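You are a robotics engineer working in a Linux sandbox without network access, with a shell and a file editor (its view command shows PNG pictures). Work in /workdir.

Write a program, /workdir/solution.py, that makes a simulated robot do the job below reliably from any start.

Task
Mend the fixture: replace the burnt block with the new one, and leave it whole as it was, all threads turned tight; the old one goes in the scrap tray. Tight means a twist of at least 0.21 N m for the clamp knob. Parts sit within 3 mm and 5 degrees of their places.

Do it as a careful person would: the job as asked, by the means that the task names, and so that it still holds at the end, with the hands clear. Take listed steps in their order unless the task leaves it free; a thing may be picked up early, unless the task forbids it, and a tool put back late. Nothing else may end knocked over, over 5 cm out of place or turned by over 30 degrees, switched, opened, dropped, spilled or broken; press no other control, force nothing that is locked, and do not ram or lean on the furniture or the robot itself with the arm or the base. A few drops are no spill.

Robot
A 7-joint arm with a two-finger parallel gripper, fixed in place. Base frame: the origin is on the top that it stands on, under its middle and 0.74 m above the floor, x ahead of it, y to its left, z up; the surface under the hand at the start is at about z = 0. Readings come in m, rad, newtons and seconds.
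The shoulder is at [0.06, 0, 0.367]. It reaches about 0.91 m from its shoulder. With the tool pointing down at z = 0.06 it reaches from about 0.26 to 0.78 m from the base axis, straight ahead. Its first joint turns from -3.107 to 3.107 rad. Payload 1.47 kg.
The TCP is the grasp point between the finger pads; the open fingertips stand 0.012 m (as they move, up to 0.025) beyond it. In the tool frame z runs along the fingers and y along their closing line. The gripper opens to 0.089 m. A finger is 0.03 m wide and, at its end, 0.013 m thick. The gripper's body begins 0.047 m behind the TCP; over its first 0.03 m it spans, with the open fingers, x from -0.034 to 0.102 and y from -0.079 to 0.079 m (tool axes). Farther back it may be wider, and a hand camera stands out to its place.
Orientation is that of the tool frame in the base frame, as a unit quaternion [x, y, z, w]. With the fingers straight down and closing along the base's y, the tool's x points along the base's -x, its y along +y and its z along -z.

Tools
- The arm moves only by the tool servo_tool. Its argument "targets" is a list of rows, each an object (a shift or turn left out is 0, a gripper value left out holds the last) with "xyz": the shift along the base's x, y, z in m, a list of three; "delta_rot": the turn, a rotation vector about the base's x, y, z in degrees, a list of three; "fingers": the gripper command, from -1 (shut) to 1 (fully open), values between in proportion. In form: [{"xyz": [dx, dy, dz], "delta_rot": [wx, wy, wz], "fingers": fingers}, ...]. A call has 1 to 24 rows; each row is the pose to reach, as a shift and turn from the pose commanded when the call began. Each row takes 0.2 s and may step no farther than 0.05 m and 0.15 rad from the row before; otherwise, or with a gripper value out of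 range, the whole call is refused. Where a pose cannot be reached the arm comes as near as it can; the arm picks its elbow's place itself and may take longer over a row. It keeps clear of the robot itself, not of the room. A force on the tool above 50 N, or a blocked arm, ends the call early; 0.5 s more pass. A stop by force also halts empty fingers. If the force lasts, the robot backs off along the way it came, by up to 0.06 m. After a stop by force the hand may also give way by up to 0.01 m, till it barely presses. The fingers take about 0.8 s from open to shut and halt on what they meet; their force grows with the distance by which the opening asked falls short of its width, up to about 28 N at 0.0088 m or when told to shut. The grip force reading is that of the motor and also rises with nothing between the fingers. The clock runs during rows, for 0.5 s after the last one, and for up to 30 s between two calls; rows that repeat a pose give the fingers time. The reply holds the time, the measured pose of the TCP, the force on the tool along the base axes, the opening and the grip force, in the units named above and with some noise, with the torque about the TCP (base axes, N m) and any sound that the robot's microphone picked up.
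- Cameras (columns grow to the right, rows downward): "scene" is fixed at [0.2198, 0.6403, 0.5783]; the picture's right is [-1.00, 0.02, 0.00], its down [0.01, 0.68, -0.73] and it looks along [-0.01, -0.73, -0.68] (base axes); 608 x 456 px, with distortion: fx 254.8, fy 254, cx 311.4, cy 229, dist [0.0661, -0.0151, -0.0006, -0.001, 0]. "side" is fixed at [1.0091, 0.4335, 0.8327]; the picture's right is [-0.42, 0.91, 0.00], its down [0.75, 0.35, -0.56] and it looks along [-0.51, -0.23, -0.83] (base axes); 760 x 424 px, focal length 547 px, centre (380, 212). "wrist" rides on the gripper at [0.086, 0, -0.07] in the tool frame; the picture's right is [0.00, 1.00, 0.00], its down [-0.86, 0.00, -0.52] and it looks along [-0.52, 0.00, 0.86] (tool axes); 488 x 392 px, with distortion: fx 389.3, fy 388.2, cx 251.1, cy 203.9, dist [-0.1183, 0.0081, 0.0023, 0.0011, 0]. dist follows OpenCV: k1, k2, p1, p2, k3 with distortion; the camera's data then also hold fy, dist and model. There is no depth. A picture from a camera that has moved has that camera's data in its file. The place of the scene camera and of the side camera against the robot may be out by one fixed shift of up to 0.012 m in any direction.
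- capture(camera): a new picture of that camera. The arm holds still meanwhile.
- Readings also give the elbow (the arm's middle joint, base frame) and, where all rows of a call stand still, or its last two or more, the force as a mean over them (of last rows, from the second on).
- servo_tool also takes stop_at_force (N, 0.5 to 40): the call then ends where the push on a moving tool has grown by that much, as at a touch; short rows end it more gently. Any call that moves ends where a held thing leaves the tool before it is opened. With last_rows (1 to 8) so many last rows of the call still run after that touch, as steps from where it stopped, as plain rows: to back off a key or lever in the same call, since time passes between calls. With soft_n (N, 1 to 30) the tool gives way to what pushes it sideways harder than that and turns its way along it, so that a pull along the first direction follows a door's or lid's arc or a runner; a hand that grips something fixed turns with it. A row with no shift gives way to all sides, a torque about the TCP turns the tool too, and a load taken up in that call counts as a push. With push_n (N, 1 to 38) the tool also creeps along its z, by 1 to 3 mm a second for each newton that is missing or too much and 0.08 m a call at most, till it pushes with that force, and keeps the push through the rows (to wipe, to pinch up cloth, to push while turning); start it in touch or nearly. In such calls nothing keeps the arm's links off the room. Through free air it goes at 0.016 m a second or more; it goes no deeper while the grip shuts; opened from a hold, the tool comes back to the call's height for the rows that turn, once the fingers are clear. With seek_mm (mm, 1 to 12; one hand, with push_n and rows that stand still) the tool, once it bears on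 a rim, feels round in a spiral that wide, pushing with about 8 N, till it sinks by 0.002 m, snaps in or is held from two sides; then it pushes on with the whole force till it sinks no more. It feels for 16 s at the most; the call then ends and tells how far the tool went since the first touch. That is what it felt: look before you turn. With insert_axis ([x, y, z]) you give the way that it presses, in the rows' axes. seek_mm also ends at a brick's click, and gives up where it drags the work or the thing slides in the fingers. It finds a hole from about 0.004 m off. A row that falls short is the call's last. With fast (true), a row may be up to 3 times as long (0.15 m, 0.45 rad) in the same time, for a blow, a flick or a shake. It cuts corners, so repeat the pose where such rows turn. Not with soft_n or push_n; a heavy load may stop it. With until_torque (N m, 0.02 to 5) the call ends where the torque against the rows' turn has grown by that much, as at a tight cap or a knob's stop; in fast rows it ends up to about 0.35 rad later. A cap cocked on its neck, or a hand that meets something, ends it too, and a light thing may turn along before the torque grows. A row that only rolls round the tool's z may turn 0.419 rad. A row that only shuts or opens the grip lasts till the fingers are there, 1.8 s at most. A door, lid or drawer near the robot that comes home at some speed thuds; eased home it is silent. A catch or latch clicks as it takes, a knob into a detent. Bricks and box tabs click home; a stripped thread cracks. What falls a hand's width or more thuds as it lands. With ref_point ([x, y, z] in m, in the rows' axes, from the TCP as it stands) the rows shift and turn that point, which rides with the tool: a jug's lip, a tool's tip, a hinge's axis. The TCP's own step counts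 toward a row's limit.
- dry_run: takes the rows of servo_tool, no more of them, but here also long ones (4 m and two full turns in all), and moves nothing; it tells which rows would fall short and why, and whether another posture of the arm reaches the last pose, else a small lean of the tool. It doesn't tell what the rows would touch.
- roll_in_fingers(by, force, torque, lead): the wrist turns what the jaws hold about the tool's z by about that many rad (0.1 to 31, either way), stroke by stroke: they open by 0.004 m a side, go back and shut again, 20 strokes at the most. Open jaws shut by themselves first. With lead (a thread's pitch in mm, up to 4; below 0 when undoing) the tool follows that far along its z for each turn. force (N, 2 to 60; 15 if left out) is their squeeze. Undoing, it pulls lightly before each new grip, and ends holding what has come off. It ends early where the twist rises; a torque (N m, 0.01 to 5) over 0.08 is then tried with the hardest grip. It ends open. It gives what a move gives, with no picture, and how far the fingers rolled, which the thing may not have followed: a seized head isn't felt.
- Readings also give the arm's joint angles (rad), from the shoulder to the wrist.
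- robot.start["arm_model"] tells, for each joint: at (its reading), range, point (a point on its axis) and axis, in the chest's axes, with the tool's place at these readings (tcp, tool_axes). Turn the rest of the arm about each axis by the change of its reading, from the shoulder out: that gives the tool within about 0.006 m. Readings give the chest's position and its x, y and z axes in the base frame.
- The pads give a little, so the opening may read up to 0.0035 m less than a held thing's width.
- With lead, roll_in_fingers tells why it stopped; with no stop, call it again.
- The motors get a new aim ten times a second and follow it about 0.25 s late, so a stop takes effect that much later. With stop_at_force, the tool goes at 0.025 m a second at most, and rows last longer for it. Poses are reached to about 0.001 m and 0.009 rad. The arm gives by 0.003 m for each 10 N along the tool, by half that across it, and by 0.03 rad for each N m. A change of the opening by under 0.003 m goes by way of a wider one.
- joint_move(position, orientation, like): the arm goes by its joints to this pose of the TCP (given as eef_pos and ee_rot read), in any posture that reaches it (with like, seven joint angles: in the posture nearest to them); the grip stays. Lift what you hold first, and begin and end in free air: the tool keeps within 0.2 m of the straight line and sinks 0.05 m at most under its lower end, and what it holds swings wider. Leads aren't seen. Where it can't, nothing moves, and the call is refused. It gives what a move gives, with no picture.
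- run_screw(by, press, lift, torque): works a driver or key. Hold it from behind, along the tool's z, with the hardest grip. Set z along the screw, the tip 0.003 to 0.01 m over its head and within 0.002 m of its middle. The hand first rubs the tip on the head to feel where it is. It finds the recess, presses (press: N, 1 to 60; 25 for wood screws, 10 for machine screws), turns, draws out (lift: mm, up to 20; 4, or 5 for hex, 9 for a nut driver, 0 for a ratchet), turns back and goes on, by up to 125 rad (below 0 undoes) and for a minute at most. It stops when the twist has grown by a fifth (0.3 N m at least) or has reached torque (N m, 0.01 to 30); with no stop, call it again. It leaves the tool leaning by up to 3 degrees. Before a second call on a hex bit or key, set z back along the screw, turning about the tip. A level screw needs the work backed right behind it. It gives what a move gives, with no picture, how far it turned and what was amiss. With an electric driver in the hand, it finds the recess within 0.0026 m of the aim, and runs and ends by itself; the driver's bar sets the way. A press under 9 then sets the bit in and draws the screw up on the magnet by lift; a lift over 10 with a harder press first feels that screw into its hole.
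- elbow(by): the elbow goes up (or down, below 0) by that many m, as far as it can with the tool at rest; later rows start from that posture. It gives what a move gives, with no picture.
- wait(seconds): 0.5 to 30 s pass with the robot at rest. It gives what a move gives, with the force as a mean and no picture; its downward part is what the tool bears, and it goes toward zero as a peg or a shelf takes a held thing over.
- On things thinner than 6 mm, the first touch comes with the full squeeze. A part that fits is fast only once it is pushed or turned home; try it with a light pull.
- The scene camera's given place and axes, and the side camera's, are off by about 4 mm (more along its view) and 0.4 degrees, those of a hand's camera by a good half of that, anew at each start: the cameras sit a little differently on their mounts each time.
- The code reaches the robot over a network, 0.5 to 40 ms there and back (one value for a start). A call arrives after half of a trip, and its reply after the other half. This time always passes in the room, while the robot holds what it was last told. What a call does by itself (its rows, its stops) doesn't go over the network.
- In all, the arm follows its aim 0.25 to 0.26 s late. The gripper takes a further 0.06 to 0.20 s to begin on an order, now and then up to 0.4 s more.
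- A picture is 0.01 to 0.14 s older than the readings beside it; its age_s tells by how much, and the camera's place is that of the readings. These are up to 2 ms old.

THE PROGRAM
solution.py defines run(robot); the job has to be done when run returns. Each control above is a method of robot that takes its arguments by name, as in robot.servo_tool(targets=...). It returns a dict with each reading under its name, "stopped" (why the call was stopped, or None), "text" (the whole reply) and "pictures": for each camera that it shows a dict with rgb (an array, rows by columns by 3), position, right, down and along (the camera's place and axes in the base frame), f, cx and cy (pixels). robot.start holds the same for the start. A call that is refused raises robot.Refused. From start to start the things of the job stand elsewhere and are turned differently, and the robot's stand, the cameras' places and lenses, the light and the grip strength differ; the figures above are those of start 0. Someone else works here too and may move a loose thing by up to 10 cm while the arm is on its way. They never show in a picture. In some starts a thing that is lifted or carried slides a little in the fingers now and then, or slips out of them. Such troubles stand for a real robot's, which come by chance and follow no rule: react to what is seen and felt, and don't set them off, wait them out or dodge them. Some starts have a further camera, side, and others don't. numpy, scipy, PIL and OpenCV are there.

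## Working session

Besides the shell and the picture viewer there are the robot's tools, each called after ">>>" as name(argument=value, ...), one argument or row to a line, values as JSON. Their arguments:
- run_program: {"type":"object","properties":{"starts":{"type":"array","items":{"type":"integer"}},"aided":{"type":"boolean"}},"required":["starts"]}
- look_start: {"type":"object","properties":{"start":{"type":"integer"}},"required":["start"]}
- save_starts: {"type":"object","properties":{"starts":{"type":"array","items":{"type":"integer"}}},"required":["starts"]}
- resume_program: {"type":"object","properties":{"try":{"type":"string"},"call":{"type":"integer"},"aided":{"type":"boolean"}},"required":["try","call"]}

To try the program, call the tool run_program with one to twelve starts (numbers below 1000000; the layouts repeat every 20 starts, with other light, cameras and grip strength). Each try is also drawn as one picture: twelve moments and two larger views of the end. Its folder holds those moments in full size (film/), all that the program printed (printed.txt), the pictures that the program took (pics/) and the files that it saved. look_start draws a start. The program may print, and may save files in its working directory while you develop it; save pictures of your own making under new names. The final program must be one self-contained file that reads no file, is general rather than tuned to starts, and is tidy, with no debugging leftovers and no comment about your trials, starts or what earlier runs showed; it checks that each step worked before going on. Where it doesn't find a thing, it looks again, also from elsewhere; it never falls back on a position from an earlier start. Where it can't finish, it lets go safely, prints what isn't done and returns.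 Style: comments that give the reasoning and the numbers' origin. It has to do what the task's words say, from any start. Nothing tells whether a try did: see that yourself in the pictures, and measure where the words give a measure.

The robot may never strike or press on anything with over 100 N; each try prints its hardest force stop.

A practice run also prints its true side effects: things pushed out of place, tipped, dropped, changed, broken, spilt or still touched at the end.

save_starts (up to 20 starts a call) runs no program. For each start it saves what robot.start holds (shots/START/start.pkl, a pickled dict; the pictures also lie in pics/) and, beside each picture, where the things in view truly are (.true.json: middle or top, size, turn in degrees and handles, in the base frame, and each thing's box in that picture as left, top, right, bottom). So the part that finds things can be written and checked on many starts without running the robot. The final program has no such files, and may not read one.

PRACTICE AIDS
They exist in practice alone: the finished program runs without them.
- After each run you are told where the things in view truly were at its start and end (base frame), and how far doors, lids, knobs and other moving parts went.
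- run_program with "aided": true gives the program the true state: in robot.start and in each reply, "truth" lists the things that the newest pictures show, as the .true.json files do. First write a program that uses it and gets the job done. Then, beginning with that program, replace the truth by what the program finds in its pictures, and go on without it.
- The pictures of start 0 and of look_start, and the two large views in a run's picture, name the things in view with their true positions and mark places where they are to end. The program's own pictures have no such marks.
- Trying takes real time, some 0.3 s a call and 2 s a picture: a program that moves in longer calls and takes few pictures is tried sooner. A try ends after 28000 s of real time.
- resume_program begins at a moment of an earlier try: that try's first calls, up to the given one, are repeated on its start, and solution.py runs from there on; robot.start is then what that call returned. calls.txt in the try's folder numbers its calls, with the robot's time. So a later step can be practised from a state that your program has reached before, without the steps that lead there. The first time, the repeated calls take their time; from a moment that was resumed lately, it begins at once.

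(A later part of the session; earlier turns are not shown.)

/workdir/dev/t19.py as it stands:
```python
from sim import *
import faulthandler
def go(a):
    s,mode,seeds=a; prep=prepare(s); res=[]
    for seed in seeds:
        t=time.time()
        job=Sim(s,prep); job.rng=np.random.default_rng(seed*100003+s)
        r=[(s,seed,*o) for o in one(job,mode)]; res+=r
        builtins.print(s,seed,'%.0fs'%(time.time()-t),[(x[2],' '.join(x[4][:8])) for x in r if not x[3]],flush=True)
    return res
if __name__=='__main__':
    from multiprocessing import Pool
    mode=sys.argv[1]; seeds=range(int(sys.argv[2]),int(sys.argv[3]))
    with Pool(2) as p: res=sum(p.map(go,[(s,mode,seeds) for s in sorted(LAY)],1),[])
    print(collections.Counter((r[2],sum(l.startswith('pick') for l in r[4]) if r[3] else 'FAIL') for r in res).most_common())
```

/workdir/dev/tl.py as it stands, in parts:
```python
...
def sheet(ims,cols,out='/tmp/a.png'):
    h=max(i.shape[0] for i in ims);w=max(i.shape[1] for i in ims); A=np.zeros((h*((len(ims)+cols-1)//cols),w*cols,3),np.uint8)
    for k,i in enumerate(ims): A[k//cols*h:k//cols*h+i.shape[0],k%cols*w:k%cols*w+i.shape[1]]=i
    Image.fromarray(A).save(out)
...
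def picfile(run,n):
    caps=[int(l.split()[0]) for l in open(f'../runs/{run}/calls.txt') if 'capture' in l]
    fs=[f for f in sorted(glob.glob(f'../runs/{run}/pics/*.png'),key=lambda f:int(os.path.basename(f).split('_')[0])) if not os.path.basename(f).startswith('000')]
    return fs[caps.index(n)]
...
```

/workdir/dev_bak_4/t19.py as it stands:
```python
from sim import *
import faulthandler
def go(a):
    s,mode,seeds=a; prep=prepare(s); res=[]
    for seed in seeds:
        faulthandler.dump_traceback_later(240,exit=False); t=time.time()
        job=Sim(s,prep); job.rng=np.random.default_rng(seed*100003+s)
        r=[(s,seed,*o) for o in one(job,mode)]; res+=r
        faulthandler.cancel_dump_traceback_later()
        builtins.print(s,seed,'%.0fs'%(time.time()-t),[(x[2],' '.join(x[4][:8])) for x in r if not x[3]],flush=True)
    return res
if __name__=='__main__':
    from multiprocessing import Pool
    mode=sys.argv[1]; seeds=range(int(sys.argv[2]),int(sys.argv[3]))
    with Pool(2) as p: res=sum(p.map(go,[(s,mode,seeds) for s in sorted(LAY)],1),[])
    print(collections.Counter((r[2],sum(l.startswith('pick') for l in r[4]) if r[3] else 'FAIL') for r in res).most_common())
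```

```bash
cd /workdir; echo 231; sed -n '/#236 /,$p' runs/042_start231/log.txt | grep -E "recognise|close_on|let_go|grip |trying|done" | cut -c1-170 | head -24; echo 227;  sed -n '/#21[5-9] /,/#229/p' runs/042_start227/log.txt | cut -c1-220 | head -20; cd dev; python3 - <<'EOF'
from tl import *
def nxt(run,n):
    caps=[int(l.split()[0]) for l in open(f'../runs/{run}/calls.txt') if 'capture' in l]
    return np.array(Image.open(picfile(run,min(c for c in caps if c>=n))).convert('RGB'))
sheet([nxt('042_start231',n) for n in (238,243,250)]+[nxt('042_start239',n) for n in (77,95,244)],3)
EOF
```

```text
231
the guide plate has slipped out of the fingers; trying again
 #239 recognise1 guide plate 0.42 [422.3, 266.9, 30.0] yaw 1.1 tilt 0.0 ERR [-1.7, -17.1, -7.0] dyaw 2.1 truetilt 90
 #241 recognise1 guide plate 0.44 [420.4, 264.7, 20.9] yaw -0.3 tilt 0.0 ERR [-3.6, -19.3, -16.1] dyaw 0.7 truetilt 90
 #241 recognise2 guide plate 0.50 [434.1, 265.1, 22.9] yaw -0.3 tilt 0.0 ERR [10.1, -18.9, -14.1] dyaw 0.7 truetilt 90
 #243 recognise1 guide plate 0.28 [439.2, 265.6, 33.8] yaw -0.3 tilt 0.0 ERR [15.2, -18.4, -3.2] dyaw 0.7 truetilt 90
 #247 recognise1 guide plate 0.47 [410.5, 268.4, -0.0] yaw -0.0 tilt 0.0 ERR [-13.5, -15.6, -37.0] dyaw 1.0 truetilt 90
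 #249 recognise1 guide plate 0.72 [430.2, 269.2, 4.1] yaw 0.1 tilt 0.0 ERR [6.2, -14.8, -32.9] dyaw 1.1 truetilt 90
 #249 recognise2 guide plate 0.49 [444.9, 268.2, 0.0] yaw 0.1 tilt 0.0 ERR [20.9, -15.8, -37.0] dyaw 1.1 truetilt 90
 #251 recognise1 guide plate 0.62 [421.0, 267.3, 3.8] yaw -0.3 tilt 0.0 ERR [-3.0, -16.7, -33.2] dyaw 0.7 truetilt 90
 #251 recognise2 guide plate 0.59 [413.1, 267.2, 0.6] yaw -0.4 tilt 2.1 ERR [-10.8, -16.6, -36.4] dyaw 0.6 truetilt 90
the fingers have no room at the guide plate; trying again
 #254 recognise1 guide plate 0.64 [420.7, 270.2, 0.0] yaw -0.4 tilt 0.0 ERR [-3.3, -13.8, -37.0] dyaw 0.6 truetilt 90
 #257 recognise1 guide plate 0.69 [428.9, 270.6, 8.5] yaw 0.2 tilt 0.0 ERR [4.9, -13.4, -28.5] dyaw 1.2 truetilt 90
 #257 recognise2 guide plate 0.47 [414.9, 269.5, 5.4] yaw -0.1 tilt 0.0 ERR [-9.1, -14.5, -31.6] dyaw 0.9 truetilt 90
 #259 recognise1 guide plate 0.13 [485.6, 275.9, 87.0] yaw 89.7 tilt 90.0 ERR [61.8, -2.1, 44.0] dyaw -89.3 truetilt 90
 #264 recognise1 guide plate 0.12 [461.4, 495.1, 0.0] yaw 0.4 tilt 0.0 ERR [37.4, 211.1, -37.0] dyaw 1.4 truetilt 90
 #266 recognise1 guide plate 0.05 [197.8, 490.1, -0.0] yaw 0.2 tilt 0.0 ERR [-226.2, 206.1, -37.0] dyaw 1.2 truetilt 90
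 #279 recognise1 guide plate 0.45 [422.2, 273.0, 72.9] yaw 1.4 tilt 3.1 ERR [-2.0, -11.3, 35.9] dyaw 2.4 truetilt 90
 #281 recognise1 guide plate 0.44 [443.8, 270.5, 45.5] yaw -3.3 tilt 19.1 ERR [20.6, -15.3, 8.2] dyaw -2.3 truetilt 90
 #281 recognise2 guide plate 0.47 [425.6, 268.9, 33.9] yaw -4.0 tilt 9.9 ERR [2.4, -15.7, -3.2] dyaw -3.0 truetilt 90
 #283 recognise1 guide plate 0.37 [435.8, 272.0, 38.9] yaw -0.2 tilt 0.0 ERR [11.8, -12.0, 1.9] dyaw 0.8 truetilt 90
 #283 recognise2 guide plate 0.43 [444.6, 272.8, 39.5] yaw 0.1 tilt 0.0 ERR [20.6, -11.2, 2.5] dyaw 1.1 truetilt 90
 #285 recognise1 guide plate 0.47 [402.6, 283.0, 76.7] yaw -7.1 tilt 10.4 ERR [-20.4, -1.1, 39.6] dyaw -6.1 truetilt 90
 #287 recognise1 guide plate 0.39 [423.6, 266.6, 29.6] yaw 0.1 tilt 0.0 ERR [-0.4, -17.4, -7.4] dyaw 1.1 truetilt 90
227
   #219 settled [ 0.3 -0.2 -0.5] [-0.5  0.   0.3]
   #220 t=521.4 servo_tool {} [0.3775, -0.4838, 0.0303] j7 -0.75 force: [-0.3, 0.9, 1.2] | mean force: [-0.13, 0.25, 0.43] | wrist_torque: [-0.01, 0.0, 0.01] | width: 0.0314 | grasp_force: 27.6
   #224 t=540.6 servo_tool {} [0.2739, -0.4806, 0.1371] j7 -0.72 force: [-0.2, -0.7, -0.2] | wrist_torque: [-0.04, 0.02, -0.01] | width: 0.0429 | grasp_force: 0.1 | heard: thud, thud, thud
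   #225 t=542.0 servo_tool {} [0.2738, -0.4812, 0.1373] j7 -0.72 force: [0.4, 0.1, 0.5] | mean force: [0.11, -0.19, -0.27] | wrist_torque: [0.05, 0.0, -0.01] | width: 0.0 | grasp_force: 22.8
the knob has slipped out of the fingers; trying again
   #226 t=543.5 servo_tool {} [0.2738, -0.4812, 0.1372] j7 -0.72 force: [-0.5, -0.1, 0.5] | mean force: [0.09, 0.37, -0.06] | wrist_torque: [-0.03, -0.02, -0.03] | width: 0.0596 | grasp_force: 0.2
   #227 at [0.3134, -0.4782, 0.1163] [-1.138, 0.546, 0.058, 1.951, -0.052, 0.644, -0.698] lack -0.0
      like 0.00 edges 0.12 colour 0.00
 #228 recognise1 knob 0.01 [317.0, -372.3, -0.0] yaw 21.4 tilt 0.0 ERR [-194.0, 98.7, 740.0] dyaw -88.6 truetilt 180
   #229 at [0.3603, -0.5514, 0.2991] [-1.068, 0.574, -0.005, 1.328, 0.002, 1.241, -0.012] lack 0.001
```

View /tmp/a.png

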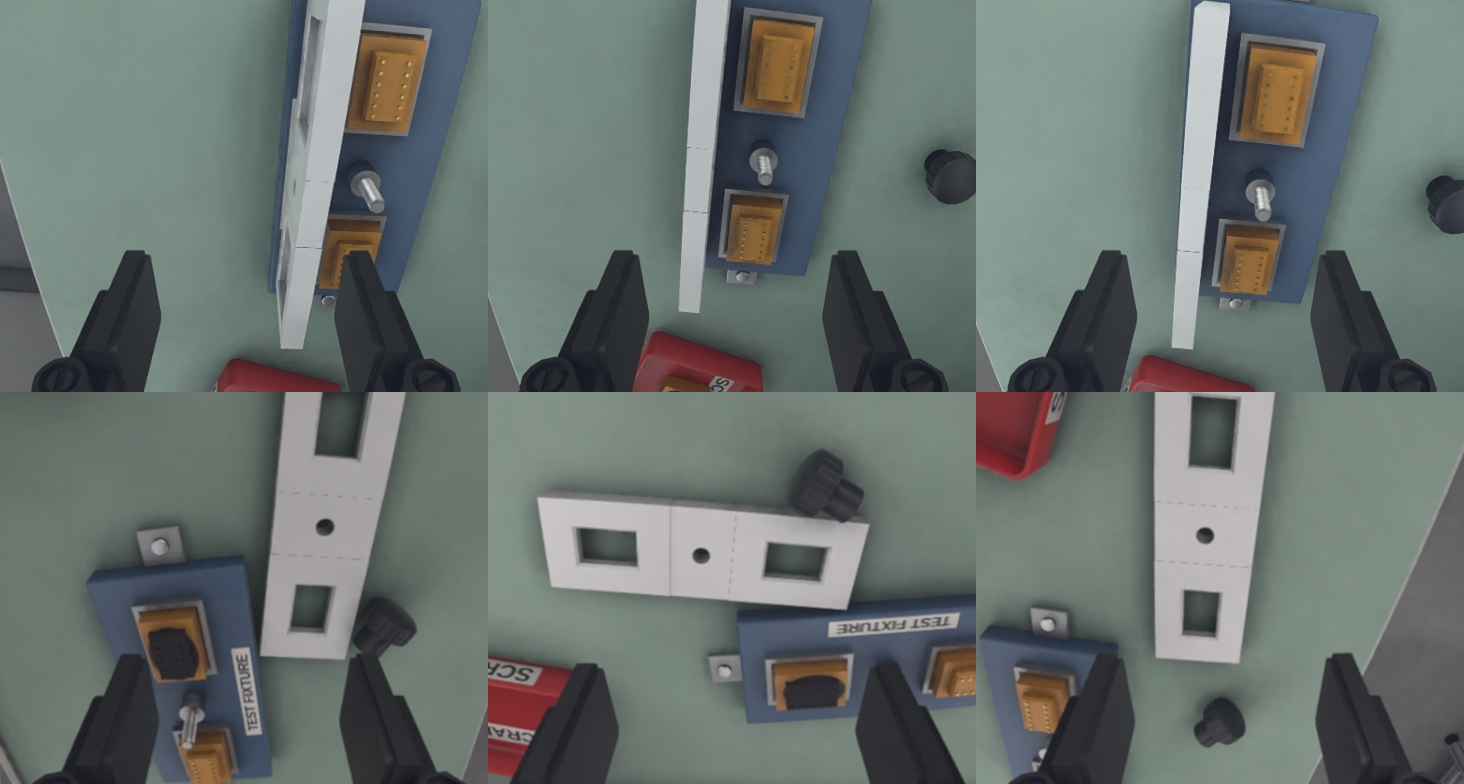

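```bash
cd /workdir/dev; ls; cut -c1-250 /tmp/sim3.txt | grep -v "\[\]$" | tail -20; pgrep -f t19.py; wc -l p1_vision.py p2_robot.py p3_job.py; cat mk.sh
```

```text
arm.py
col.py
core0.py
ed.py
exlib.py
geo.py
leaf.py
mk.sh
mont.py
p1_vision.py
p2_robot.py
p3_job.py
pp.sh
prog.py
sim.py
st.py
t1.py
t10.py
t11.py
t12.py
t13.py
t14.py
t15.py
t16.py
t17.py
t18.py
t19.py
t2.py
t20.py
t21.py
t22.py
t3.py
t4.py
t5.py
t6.py
t7.py
t8.py
t9.py
tail.py
tl.py
v.py
vm.py
6 4 52s [('new', 'drop[666, 15]t90d2 !the fingers have no room at the ne !the fingers have no room at the ne !the fingers have no room at the ne !the fingers have no room at the ne !the fingers have no room at the ne !the fingers have no room at the 
12 5 42s [('new', 'drop[372, 315]t90d2 !the fingers have no room at the ne !the fingers have no room at the ne !the fingers have no room at the ne !the fingers have no room at the ne !the fingers have no room at the ne !the fingers have no room at th
3187
3198
3199
  658 p1_vision.py
  612 p2_robot.py
  503 p3_job.py
 1773 total
cd /workdir/dev
cat p1_vision.py p2_robot.py p3_job.py > prog.py
if [ "$1" = final ]; then cp prog.py ../solution.py; else cat prog.py tail.py | sed "s/^_INJECT = 0.0/_INJECT = ${1:-0.0}/; s/^_TEST = None/_TEST = '${2:-}'/" > ../solution.py; fi
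python3 -c "import ast;ast.parse(open('/workdir/solution.py').read())"; wc -l ../solution.py
```

```bash
cd /workdir/dev; sed -n 1,420p p3_job.py
```

```text
# ---------------------------------------------------------------- handling

# The hand's lean about its closing line (above 0 the camera goes up) at which it clears the bench.
LEAN_RANGE = (-35 * DEG, 56 * DEG)


def proper_grip(shape, yaw=0.0):
    """The tool, in the thing's frame: square over its middle, closing across its width."""
    return pointing_down((0, 0, shape.tips + fingertip(shape.size[1])), yaw)


def seat_cost(shape, k):
    """A part fits in any of its seats, but the plate goes back the way round that it was if the arm allows."""
    return 1.5 * k * (shape is PLATE)


def setting_down(grip):
    """The tool's orientation that sets a held thing down upright, or else as near to that as
    a quarter turn allows; and how many quarter turns it will then lack."""
    if abs(grip[1, 2]) > 0.7:       # held by its top and foot: no lean can right it
        return pointing_down((0, 0, 0), 0), 1
    pitch = np.arctan2(grip[0, 2], -grip[2, 2])
    options = [(abs(quarters), abs(lean), lean) for quarters in (-2, -1, 0, 1, 2)
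               for lean in [pitch + quarters * np.pi / 2] if abs(lean - np.clip(lean, *LEAN_RANGE)) < 3 * DEG]
    quarters, _, lean = min(options)
    return pointing_down((0, 0, 0), 0) @ pose(turn=(0, lean, 0)), quarters


def makeshift_grips(shape, T):
    """Grips (tool pose, width, cost) for a thing that lies toppled, askew or out of straight reach."""
    if shape.is_round:
        across = np.arctan2(T[2, 1], T[2, 0]) + np.pi / 2
        lines = [(apply(level(0, 0, across + k * 30 * DEG), (1, 0, 0)), shape.size[1]) for k in range(12)]
        lines += [(sign * UP, shape.size[2]) for sign in (1, -1)]       # for when it has rolled up against something
    else:
        lines = [(sign * np.eye(3)[k], shape.size[k]) for k in (0, 1) for sign in (1, -1) if shape.size[k] < 0.06]
    shifts = np.insert(grid(*[np.arange(-24, 25, 1.5) * MM] * 2), 1, 0, axis=1)
    for (line, width), lean in itertools.product(lines, (0, 8, -8, 15, -15, 25, -25, 35, -35, 45, 55)):
        y = T[:3, :3] @ line
        if abs(y[2]) > np.sin(28 * DEG):
            continue
        z = unit(y * y[2] - UP)
        tool = np.eye(4)
        tool[:3] = np.c_[np.cross(y, z), y, z, apply(T, shape.middle if line[2] else shape.handle.mean(0))]
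        tool = backed_off(tool @ pose(turn=(0, lean * DEG, 0)), fingertip(width))
        grip = inv(tool) @ T
        later, quarters = setting_down(grip)
        # Shift the pads to cover most of the handle, yet stay off the bench both now and when setting down.
        tips = np.vstack([finger_points(width), finger_points(width + 2 * PLAY)])
        now, then = (apply(R, tips)[:, 2].min() + shifts @ R[2, :3] - shape.lowest(R @ grip) for R in (tool, later))
        off_pad = np.abs(apply(grip, shape.handle)[None] - shifts[:, None] - (fingertip(width) - 14 * MM) * UP)
        covered = ((off_pad[..., 0] < 15 * MM) & (off_pad[..., 2] < 14 * MM)).mean(1)       # a pad is 30 by 28 mm
        # Higher or to one side, they may clear the tray's floor or the fixture's base.
        for margin, aside in grid((2, 7, POCKET_FLOOR + 1), (0, -7, 7, -14, 14)) * MM:
            merit = (covered - 40 * np.abs(shifts[:, 0] - aside)) * (now > margin) * (then > 2 * MM)
            if merit.max() > 0.15:
                cost = 3 + 5 * quarters - 2 * merit.max() + 50 * abs(aside) + 2 * abs(line[2])
                yield tool @ pose(shifts[merit.argmax()]), width, cost
    if shape is PLATE and tilt(T) < 50 * DEG:       # by its bridge, from inside its recesses: needs no room round it
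        for yaw in (-90 * DEG, 90 * DEG):
            yield T @ pointing_down((0, 0, 8 * MM + fingertip(BRIDGE * MM)), yaw), BRIDGE * MM, 2


class Hands(Bench):
    """Picking things up and putting them down."""

    def grip_effort(self, tool, width):
        return max(self.effort(backed_off(tool, by), width + 2 * PLAY, empty=True) for by in (0, 0.03))

    def choose_grip(self, thing, seats):
        """The best grip as (tool pose, width): the proper one if it can be had, and can then reach a seat."""
        shape, T = thing.shape, thing.pose
        options = []
        if tilt(T) < 20 * DEG:
            for yaw in np.arange(0, 360, 30 if shape.is_round else 180) * DEG:
                grip = proper_grip(shape, yaw)
                awkward = [2 * (abs(lean_and_twist(seat @ grip)[1]) > TWIST - 0.1) + seat_cost(shape, k)
                           for k, seat in enumerate(seats)]
                options.append((T @ grip, shape.size[1], min(awkward, default=0)))

        def effort(option):
            tool, width, cost = option
            return cost + self.grip_effort(tool, width)

        best = min(options, key=effort, default=None)
        if best is None or effort(best) > 2.5:
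            best = min(options + list(makeshift_grips(shape, T)), key=effort, default=None)
        if best is None or effort(best) == np.inf:
            raise Trouble(f'the fingers have no room at the {thing.name}')
        if tilt(T) < 20 * DEG and not any(best is option for option in options):
            thing.cramped.append(T[:2, 3])
        return best[:2]

    def distance_to_others(self, thing, T):
        """How far the thing, lying at T, would be from everything else, as seen from above."""
        outline = apply(T, thing.shape.points) * (1, 1, 0) + 2 * MM * UP
        return min(solid.distance(apply(inv(S), outline)).min()
                   for solid, S in self.solids([other for other in self.things if other is not thing]))

    def pick(self, thing, views, seats):
        """Grip the thing that the views have just shown, and lift it clear."""
        arm, shape = self.arm, thing.shape
        tool, width = self.choose_grip(thing, seats)
        depth = apply(inv(tool) @ thing.pose, shape.corners)[:, 2].min()
        arm.set_opening(width + 2 * PLAY)
        self.travel(backed_off(tool, fingertip(arm.opening) - depth + 12 * MM))
        # A last look from just above: it gives a second line of sight, and someone may have moved the thing.
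        views = views + [self.look(thing)]
        T = fit_at_rest(shape, views, thing.pose)
        seen = likeness(shape, views, T) >= LIKELY
        if not seen:            # lines of sight can miss each other by 1 mm: then the close one counts
            T = fit_pose(shape, views[-1:], thing.pose, LYING_FLAT)
            seen = likeness(shape, views[-1:], T) >= LIKELY and norm(T[:3, 3] - thing.pose[:3, 3]) < 3 * MM
        if thing.in_doubt('where it was', seen):
            raise Trouble(f'the {thing.name} is no longer as it was')
        T = T if seen else thing.pose
        if shape.is_round:      # the fit can't tell its turn about its own axis
            T = T @ level(0, 0, -heading(inv(thing.pose) @ T))
        tool, thing.pose = T @ inv(thing.pose) @ tool, T
        self.close_on(thing, tool, width)
        self.lift()

    def close_on(self, thing, tool, width):
        arm = self.arm
        above = arm.tool
        if arm.feel_to(tool, 4):        # a fingertip is on something: grip just over that
            arm.feel_to(backed_off(arm.tool, 1 * MM), 10)
        else:
            arm.settle(tool)
        if norm(arm.tool[:3, 3] - tool[:3, 3]) < 8 * MM:
            arm.set_opening(0)
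            if abs(arm.opening - width) < 3.5 * MM:
                self.held, arm.grip = thing, inv(arm.tool) @ thing.pose
                arm.grip[1, 3] -= apply(arm.grip, thing.shape.middle)[1]      # the fingers centre it
                return
            arm.set_opening(width + 2 * PLAY)
        self.failed.append(tool)
        arm.feel_to(above, 15)
        raise Trouble(f'the fingers did not get hold of the {thing.name}')

    def lift(self):
        """Straight up, gently in case it is caught, till the load is well clear of everything."""
        arm = self.arm
        by = next((by for by in np.arange(15, 90, 2) * MM if self.clearance([raised(arm.tool, by)])[0] > 12 * MM), 0.09)
        goal = in_reach(raised(arm.tool, by))
        stopped = arm.feel_to(goal, 15)
        if stopped and arm.opening > 8 * MM:
            arm.do('wait', seconds=0.8)
        self.check_load()
        if stopped and goal[2, 3] - arm.tool[2, 3] > 5 * MM:
            thing = self.held
            self.let_go()
            raise Trouble(f'the {thing.name} is caught')

    def measure_grip(self, view):
        """See how the load sits in the fingers. The pads leave it free only to slide between them."""
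        shape, arm = self.held.shape, self.arm

        def fitted(grip, x, z, pitch, spread):
            start = nudged(grip, np.array([x * MM, 0, z * MM, 0, pitch * DEG, 0]), (0, 0, shape.tips + 3 * MM))
            T = fit_edges(shape, [view], lambda x: view.tool @ nudged(start, x, shape.middle), spread)
            return likeness(shape, [view], T), inv(view.tool) @ T

        def bettered(match, grip, slides):
            loose = (8 * MM, 0.7 * MM, 8 * MM, 1.5 * DEG, 15 * DEG, 1.5 * DEG)
            slid = max((fitted(grip, *slide, loose) for slide in slides), key=lambda match: match[0])
            return slid if slid[0] > match[0] + 0.08 else match

        best = unmoved = fitted(arm.grip, 0, 0, 0, (1.5 * MM, 0.7 * MM, 1.5 * MM, 1 * DEG, 3 * DEG, 1.5 * DEG))
        if best[0] < SURE:
            best = bettered(best, arm.grip, grid((-6, 0, 6), (0, 6), (-20, 0, 20)))
        if best[0] < SURE and shape is PLATE:       # the fit may have caught on the wrong cross edges
            best = bettered(best, best[1], grid((-12, -6, 6, 12), (0,), (0,)))
        # In the hand's shade it shows fewer of its edges; but of many slides tried, one may fit as well by chance.
        seen = best[0] >= LIKELY - 0.1 * (best is unmoved)
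        if seen:
            arm.grip = best[1]
        return seen

    def let_go(self):
        """Open the fingers and draw them off the thing."""
        arm, thing = self.arm, self.held
        thing.pose, self.held = arm.tool @ arm.grip, None
        depth = apply(arm.grip, thing.shape.corners)[:, 2].min()
        arm.set_opening(arm.opening + 2 * PLAY)
        arm.feel_to(in_reach(backed_off(arm.tool, fingertip(arm.opening) - depth + 20 * MM)), 15)

    def set_down(self, spots, in_tray=False, sequel=lambda xy, yaw: 0):
        """Lower the load at the best of these (xy, yaw, outward lean, cost) till it rests, and let go.
        sequel: what speaks against a spot when the thing is to be taken up again."""
        arm, shape = self.arm, self.held.shape

        def tool_at(xy, yaw, lean):
            leaning = pose(turn=lean * np.cross(outward(np.r_[xy, 0]), UP))
            T = leaning @ level(0, 0, yaw) @ setting_down(arm.grip)[0] @ arm.grip
            return raised(shape.resting(T, xy), in_tray * TRAY_FLOOR * MM) @ inv(arm.grip)

        def effort(spot):
            return self.effort(raised(tool_at(*spot), 3 * MM), arm.opening + 2 * PLAY, gap=0)

        least, best = np.inf, None
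        for *spot, cost in sorted(spots, key=lambda spot: spot[-1]):
            if cost < least and (cost := cost + effort(spot)) < least and (cost := cost + sequel(*spot[:2])) < least:
                least, best = cost, spot
        if best is None:
            raise Trouble(f'there is no room to set the {self.held.name} down')
        self.travel(in_reach(raised(tool_at(*best), 15 * MM + in_tray * TRAY.size[2])))
        above, view = arm.tool, self.look(self.held)
        sure = self.measure_grip(view)
        if in_tray and view.share('mat', apply(self.tray.pose, TRAY_FACE)) > 0.1:
            print('the scrap tray is no longer where it was')
            return self.park()          # to look for it with an empty hand
        tool = tool_at(*best)
        if norm(turn_between(above, tool)) > 8 * DEG and effort(best) > least + 0.5:
            raise Trouble(f'the {self.held.name} has turned in the fingers')
        arm.feel_to(raised(tool, above[2, 3] - tool[2, 3]), 6)
        arm.feel_to(raised(tool, -8 * MM), 4)
        self.check_load()
        if sure and arm.tool[2, 3] - tool[2, 3] > 6 * MM:
            self.failed.append(raised(tool, 3 * MM))
            arm.feel_to(above, 15)
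            raise Trouble(f'something lies where the {self.held.name} was to go')
        self.let_go()

    def park(self):
        """Set the load down on bare mat: near by, in easy reach, and with up to 5 cm of room round it."""
        arm, shape = self.arm, self.held.shape
        cells = np.insert(bench_cells(MAP_CELL), 2, 2 * MM, axis=2)
        room = (cv2.distanceTransform(self.free.astype(np.uint8), cv2.DIST_L2, 5) - 0.5) * MAP_CELL
        for solid, T in self.solids(self.things) + [(solid, np.eye(4)) for solid in STAND]:
            room[self.free] = np.minimum(room[self.free], solid.distance(apply(inv(T), cells[self.free])))
        # If it will still lie toppled, the next grip has to lean: that needs mid reach, and the arm's plane.
        tool, quarters = setting_down(arm.grip)
        toppled = quarters > 0
        some = np.s_[::5, ::5] if toppled else np.s_[::3, ::3]      # those places take longer to weigh
        places = cells[some][room[some] > 25 * MM][:, :2]
        far, way = norm(places - SHOULDER[:2], axis=1), unit(places - SHOULDER[:2])
        easy = (0.38, 0.48) if toppled else (0.32, 0.58)
        costs = 3 * norm(places - arm.tool[:2, 3], axis=1) + (10 + 10 * toppled) * np.abs(far - np.clip(far, *easy))
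        costs += sum(2 * (norm(places - xy, axis=1) < 0.06) for xy in self.held.cramped)

        def fingertips(width):
            aside = width / 2 + PLAY + 13 * MM
            return grid((-15 * MM, 15 * MM), (-aside, aside), (fingertip(width),))

        # The fingers need room both to let it go, and to come for it again with the proper grip.
        fingers = apply(inv(arm.grip), fingertips(arm.opening))
        if not toppled and not shape.is_round:
            fingers = np.vstack([fingers, apply(proper_grip(shape), fingertips(shape.size[1]))])

        def room_round(points):
            at = ((places[:, None] + points[:, :2] - BENCH_CORNER) / MAP_CELL).round().astype(int)
            return room[tuple(np.clip(at, 0, np.array(room.shape) - 1).T)].min(0)

        spots = []
        for turn in np.arange(-180, 180, 15) * DEG:
            yaw = heading(arm.tool) + np.pi + turn
            T = shape.resting(level(0, 0, yaw) @ tool @ arm.grip, np.zeros(2))
            askew = 1.5 * toppled * np.abs(way @ (np.sin(yaw), -np.cos(yaw)))
            left = np.minimum(room_round(apply(T, shape.points)), room_round(apply(T, fingers)) + 10 * MM)
            spots += [(xy, yaw, 0, cost + 0.2 * abs(turn) - 25 * min(gap, 0.05))
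                      for xy, cost, gap in zip(places, costs + askew, left) if gap > 14 * MM and cost < 3 + 2 * toppled]
        self.set_down(spots, sequel=self.righting_effort(tool, quarters))

    def righting_effort(self, tool, quarters):
        """For a load that this tool orientation leaves toppled: a measure of how hard it is to right from a spot."""
        shape = self.held.shape
        lying = shape.resting(tool @ self.arm.grip, np.zeros(2))
        grips = {}
        for T, width, _ in sorted(makeshift_grips(shape, lying) if quarters else (), key=lambda grip: grip[-1]):
            if setting_down(inv(T) @ lying)[1] < quarters:
                grips.setdefault(tuple(T[:3, :3].round(2).ravel()), (T, width))       # one for each orientation

        def effort(xy, yaw):
            least = min((self.grip_effort(level(*xy, yaw) @ T, width) for T, width in grips.values()), default=0)
            return np.clip(least - 1, 0, 4)         # the lean alone costs about 1

        return effort

    def scrap(self):
        """Lay the load on the floor of the scrap tray. Leaning outward, the fingers reach farther;
        leaning inward, they reach up to the robot's stand."""
        tray = self.tray.pose
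        spots = [(apply(tray, offset)[:2], heading(tray) + k * np.pi / 2, lean, 20 * norm(offset) + abs(lean))
                 for offset in grid((-24, -12, 0, 12, 24), (-14, 0, 14), (0,)) * MM for k in range(4)
                 for lean in np.array([0, 6, 12, 18, 25, -6, -12, -18, -25]) * DEG]
        self.set_down(spots, in_tray=True)

    def fit(self, seats, stages):
        """Lower the load into the best of its seats. stages: the heights (mm) of its foot at which it engages."""
        arm, shape = self.arm, self.held.shape
        clear = (stages[0] + 12) * MM - seats[0][2, 3]

        def effort(k):
            if np.arccos(-np.clip(arm.grip[2, 2], -1, 1)) > 12 * DEG:
                return np.inf
            return seat_cost(shape, k) + self.effort(raised(seats[k] @ inv(arm.grip), clear))

        k = min(range(len(seats)), key=effort)
        crosswise = abs(arm.opening - shape.size[1]) < 3.5 * MM and (shape.is_round or abs(arm.grip[1, 1]) > 0.9)
        if effort(k) == np.inf or not crosswise:
            return self.park()          # to take it again with a better grip
        self.travel(raised(seats[k] @ inv(arm.grip), clear))
        above = arm.tool
        if self.held.in_doubt('in the fingers', self.measure_grip(self.look(self.held))) or effort(k) == np.inf:
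            return self.park()
        seated = seats[k] @ inv(arm.grip)
        tips = apply(seated, finger_points(arm.opening))[:, 2].min() - seats[k][2, 3]
        if tips < shape.tips - 4 * MM:
            return self.park()

        def short():
            self.check_load()
            return arm.tool[2, 3] - seated[2, 3] > 2 * MM

        for stage in stages:
            goal = raised(seated, (stage + 2.5) * MM - seats[k][2, 3])
            if arm.feel_to(goal, 5):
                break
            arm.settle(goal, about=arm.grip[:3, 3])
        arm.feel_to(raised(seated, -3 * MM), 5)
        if short():
            arm.do('servo_tool', targets=[{}] * 2, push_n=8, seek_mm=3)
        if short():
            arm.feel_to(above, 15)
            self.check_load()
            raise Trouble(f'the {self.held.name} did not go in')
        self.let_go()


# ---------------------------------------------------------------- the job

TIGHTEN_TO = 0.36       # N m; the task asks for 0.21, and a mean of eight readings is good to 0.04


class Job(Hands):

    def persist(self, step, tries=12):
        """Repeat a step till it says that it is done."""
        for _ in range(tries):
            try:
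                if step():
                    return
            except Trouble as trouble:
                print(f'{trouble}; trying again')
        raise Stuck('it kept going wrong')

    def bring(self, thing, is_there, put, seats=()):
        """Move a thing till a fresh look shows it where it belongs."""
        def step():
            self.unwind(2.9 if self.held else 2)        # the joints end at 3.05 rad; a load goes high only if it must
            if not self.held:
                views = self.locate(thing)
                if is_there(thing.pose):
                    return True
                if thing is self.knob and self.on_thread(thing.pose):
                    self.unscrew()
                else:
                    self.pick(thing, views, seats)
            if self.held:
                put()
            return False

        self.persist(step, 16)

    def put_aside(self, thing):
        self.bring(thing, lambda T: self.distance_to_others(thing, T) > 8 * MM, self.park)

    def in_tray(self, T):
        """Looks at the tray afresh; that is done now, as a load is never to be carried high."""
        self.locate(self.tray)
        offset = apply(inv(self.tray.pose) @ T, BURNT.corners)
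        return (np.abs(offset[:, :2]) < TRAY.size[:2] / 2 + 2 * MM).all() and offset[:, 2].min() < 10 * MM

    @staticmethod
    def sits_at(T, seat):
        """Well within the task's 3 mm and 5 degrees; the blocks and the plate look alike when turned end for end."""
        return (norm(T[:2, 3] - seat[:2, 3]) < 2.5 * MM and abs(T[2, 3] - seat[2, 3]) < 2 * MM
                and tilt(T) < 3 * DEG and abs(wrapped(heading(T) - heading(seat), np.pi)) < 4.5 * DEG)

    def on_thread(self, T):
        on_axis = norm(T[:2, 3] - self.frame[:2, 3]) < 3.5 * MM and tilt(T) < 10 * DEG
        return on_axis and T[2, 3] < (THREAD_START + 2.5) * MM

    def grip_knob(self, twist=0.0):
        """Put the open fingers round the knob, with the tool's axis on the stud's."""
        arm = self.arm
        tool = tool_pose(np.r_[self.frame[:2, 3], self.knob.pose[2, 3] + proper_grip(KNOB)[2, 3]], twist)
        arm.set_opening(KNOB.size[1] + 2 * PLAY)
        self.travel(raised(tool, 30 * MM))
        if arm.feel_to(tool, 5):
            arm.feel_to(raised(tool, 30 * MM), 15)
            raise Trouble('the fingers met something on their way round the knob')
        arm.settle(tool)

    def leave_knob(self):
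        self.arm.set_opening(KNOB.size[1] + 2 * PLAY)
        self.arm.feel_to(raised(self.arm.tool, 35 * MM), 15)

    def unscrew(self):
        """One spell of undoing, about 2.5 turns; ends holding the knob if it has come off."""
        arm = self.arm
        self.grip_knob()
        start = arm.tool[2, 3]
        stopped = arm.do('roll_in_fingers', by=-31, lead=-PITCH, force=25)
        self.knob.pose = level(*self.frame[:2, 3], 0, min(self.knob.pose[2, 3] + arm.tool[2, 3] - start, STUD_TOP * MM))
        if stopped and abs(arm.opening - KNOB.size[1]) < 3.5 * MM:
            arm.set_opening(0)
            self.held, arm.grip = self.knob, inv(proper_grip(KNOB))
            self.lift()
        else:
            self.leave_knob()

    def tighten(self):
        """One spell of doing the knob up; says whether it is now tight and down on the plate."""
        arm = self.arm
        self.put_knob_on()
        self.grip_knob()
```

```bash
cd /workdir/dev; sed -n 420,510p p3_job.py; pkill -f t19.py
```

```text
        self.grip_knob()
        start = arm.tool[2, 3]
        stopped = arm.do('roll_in_fingers', by=31, lead=PITCH, torque=0.2, force=25)
        self.knob.pose = self.seat(max((self.knob.pose[2, 3] + arm.tool[2, 3] - start) / MM, KNOB_SEAT))
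        self.leave_knob()
        if not stopped:
            return False
        self.locate(self.knob)
        if self.knob.pose[2, 3] > (KNOB_SEAT + 2.5) * MM:
            self.put_aside(self.knob)
            raise Trouble('the knob jammed before it was down')
        return self.turn_home()

    def turn_home(self):
        """The roll's own stop acts on single readings, which chatter by 0.1 N m: go on by their mean."""
        arm = self.arm
        self.grip_knob(-1.0)
        idle = []
        for _ in range(8):
            arm.do('wait', seconds=0.5)
            idle.append(arm.reply['wrist_torque'][2])
        arm.set_opening(0)
        readings, turned_by = [0.0] * 8, 0
        while turned_by < 120 and np.mean(readings[-8:]) < TIGHTEN_TO:
            step = 3.0 if np.mean(readings[-3:]) < 0.15 else 1.25       # near the end a degree adds 0.015 N m
            if arm.do('servo_tool', targets=[{'delta_rot': [0, 0, -step]}]):
                break
            turned_by += step
            readings.append(arm.reply['wrist_torque'][2] - np.mean(idle))
        self.torque = np.mean(readings[-8:])
        self.leave_knob()
        return self.torque >= TIGHTEN_TO

    def put_knob_on(self):
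        seats = [self.seat(THREAD_START) @ level(0, 0, k * 30 * DEG) for k in range(12)]
        self.bring(self.knob, self.on_thread, lambda: self.fit(seats, [STUD_TOP]), seats)

    def put_in_seat(self, thing, seat, stages):
        seats = [seat, seat @ level(0, 0, np.pi)]
        self.bring(thing, lambda T: self.sits_at(T, seat), lambda: self.fit(seats, stages), seats)

    def put_in_pocket(self, block, x):
        self.put_in_seat(block, self.seat(POCKET_FLOOR, x), [RIM_TOP])

    def put_plate_on(self):
        """It goes over the stud first, and then its recesses go over the blocks' tops."""
        self.put_in_seat(self.plate, self.seat(PLATE_SEAT), [STUD_TOP, POCKET_FLOOR + 20])

    def steps(self):
        return [
            ('find the fixture, the new block and the tray', lambda: self.persist(lambda: self.survey() or True, 3)),
            ('take the knob off', lambda: self.put_aside(self.knob)),
            ('take the plate off', lambda: self.put_aside(self.plate)),
            ('scrap the burnt block', lambda: self.bring(self.burnt, self.in_tray, self.scrap)),
            ('fit the new block', lambda: self.put_in_pocket(self.new, self.pocket)),
            ('check the other block', lambda: self.put_in_pocket(self.sound, -self.pocket)),
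            ('put the plate on', self.put_plate_on),
            ('put the knob on and tighten it', lambda: self.persist(self.tighten)),
        ]

    def withdraw(self):
        """Leave nothing in the hand, and the hand clear."""
        for _ in range(3):
            with contextlib.suppress(Trouble):
                if self.held:
                    self.park()
        with contextlib.suppress(Trouble):
            if self.held:               # no bare mat can be reached: set it down on whatever is below
                self.arm.feel_to(raised(self.arm.tool, -self.arm.tool[2, 3]), 4)
                self.let_go()
            self.rise()


def run(robot):
    job = Job(robot)
    steps = job.steps()
    try:
        while steps:
            steps[0][1]()
            print('done:', steps.pop(0)[0])
        print(f'The fixture is mended; the knob took {job.torque:.2f} N m.')
    except Exception as reason:         # Stuck, or anything unforeseen: either way the hand must still let go
        print(f'Stopped: {reason}. Not done: {", ".join(name for name, _ in steps)}.')
    job.withdraw()
```

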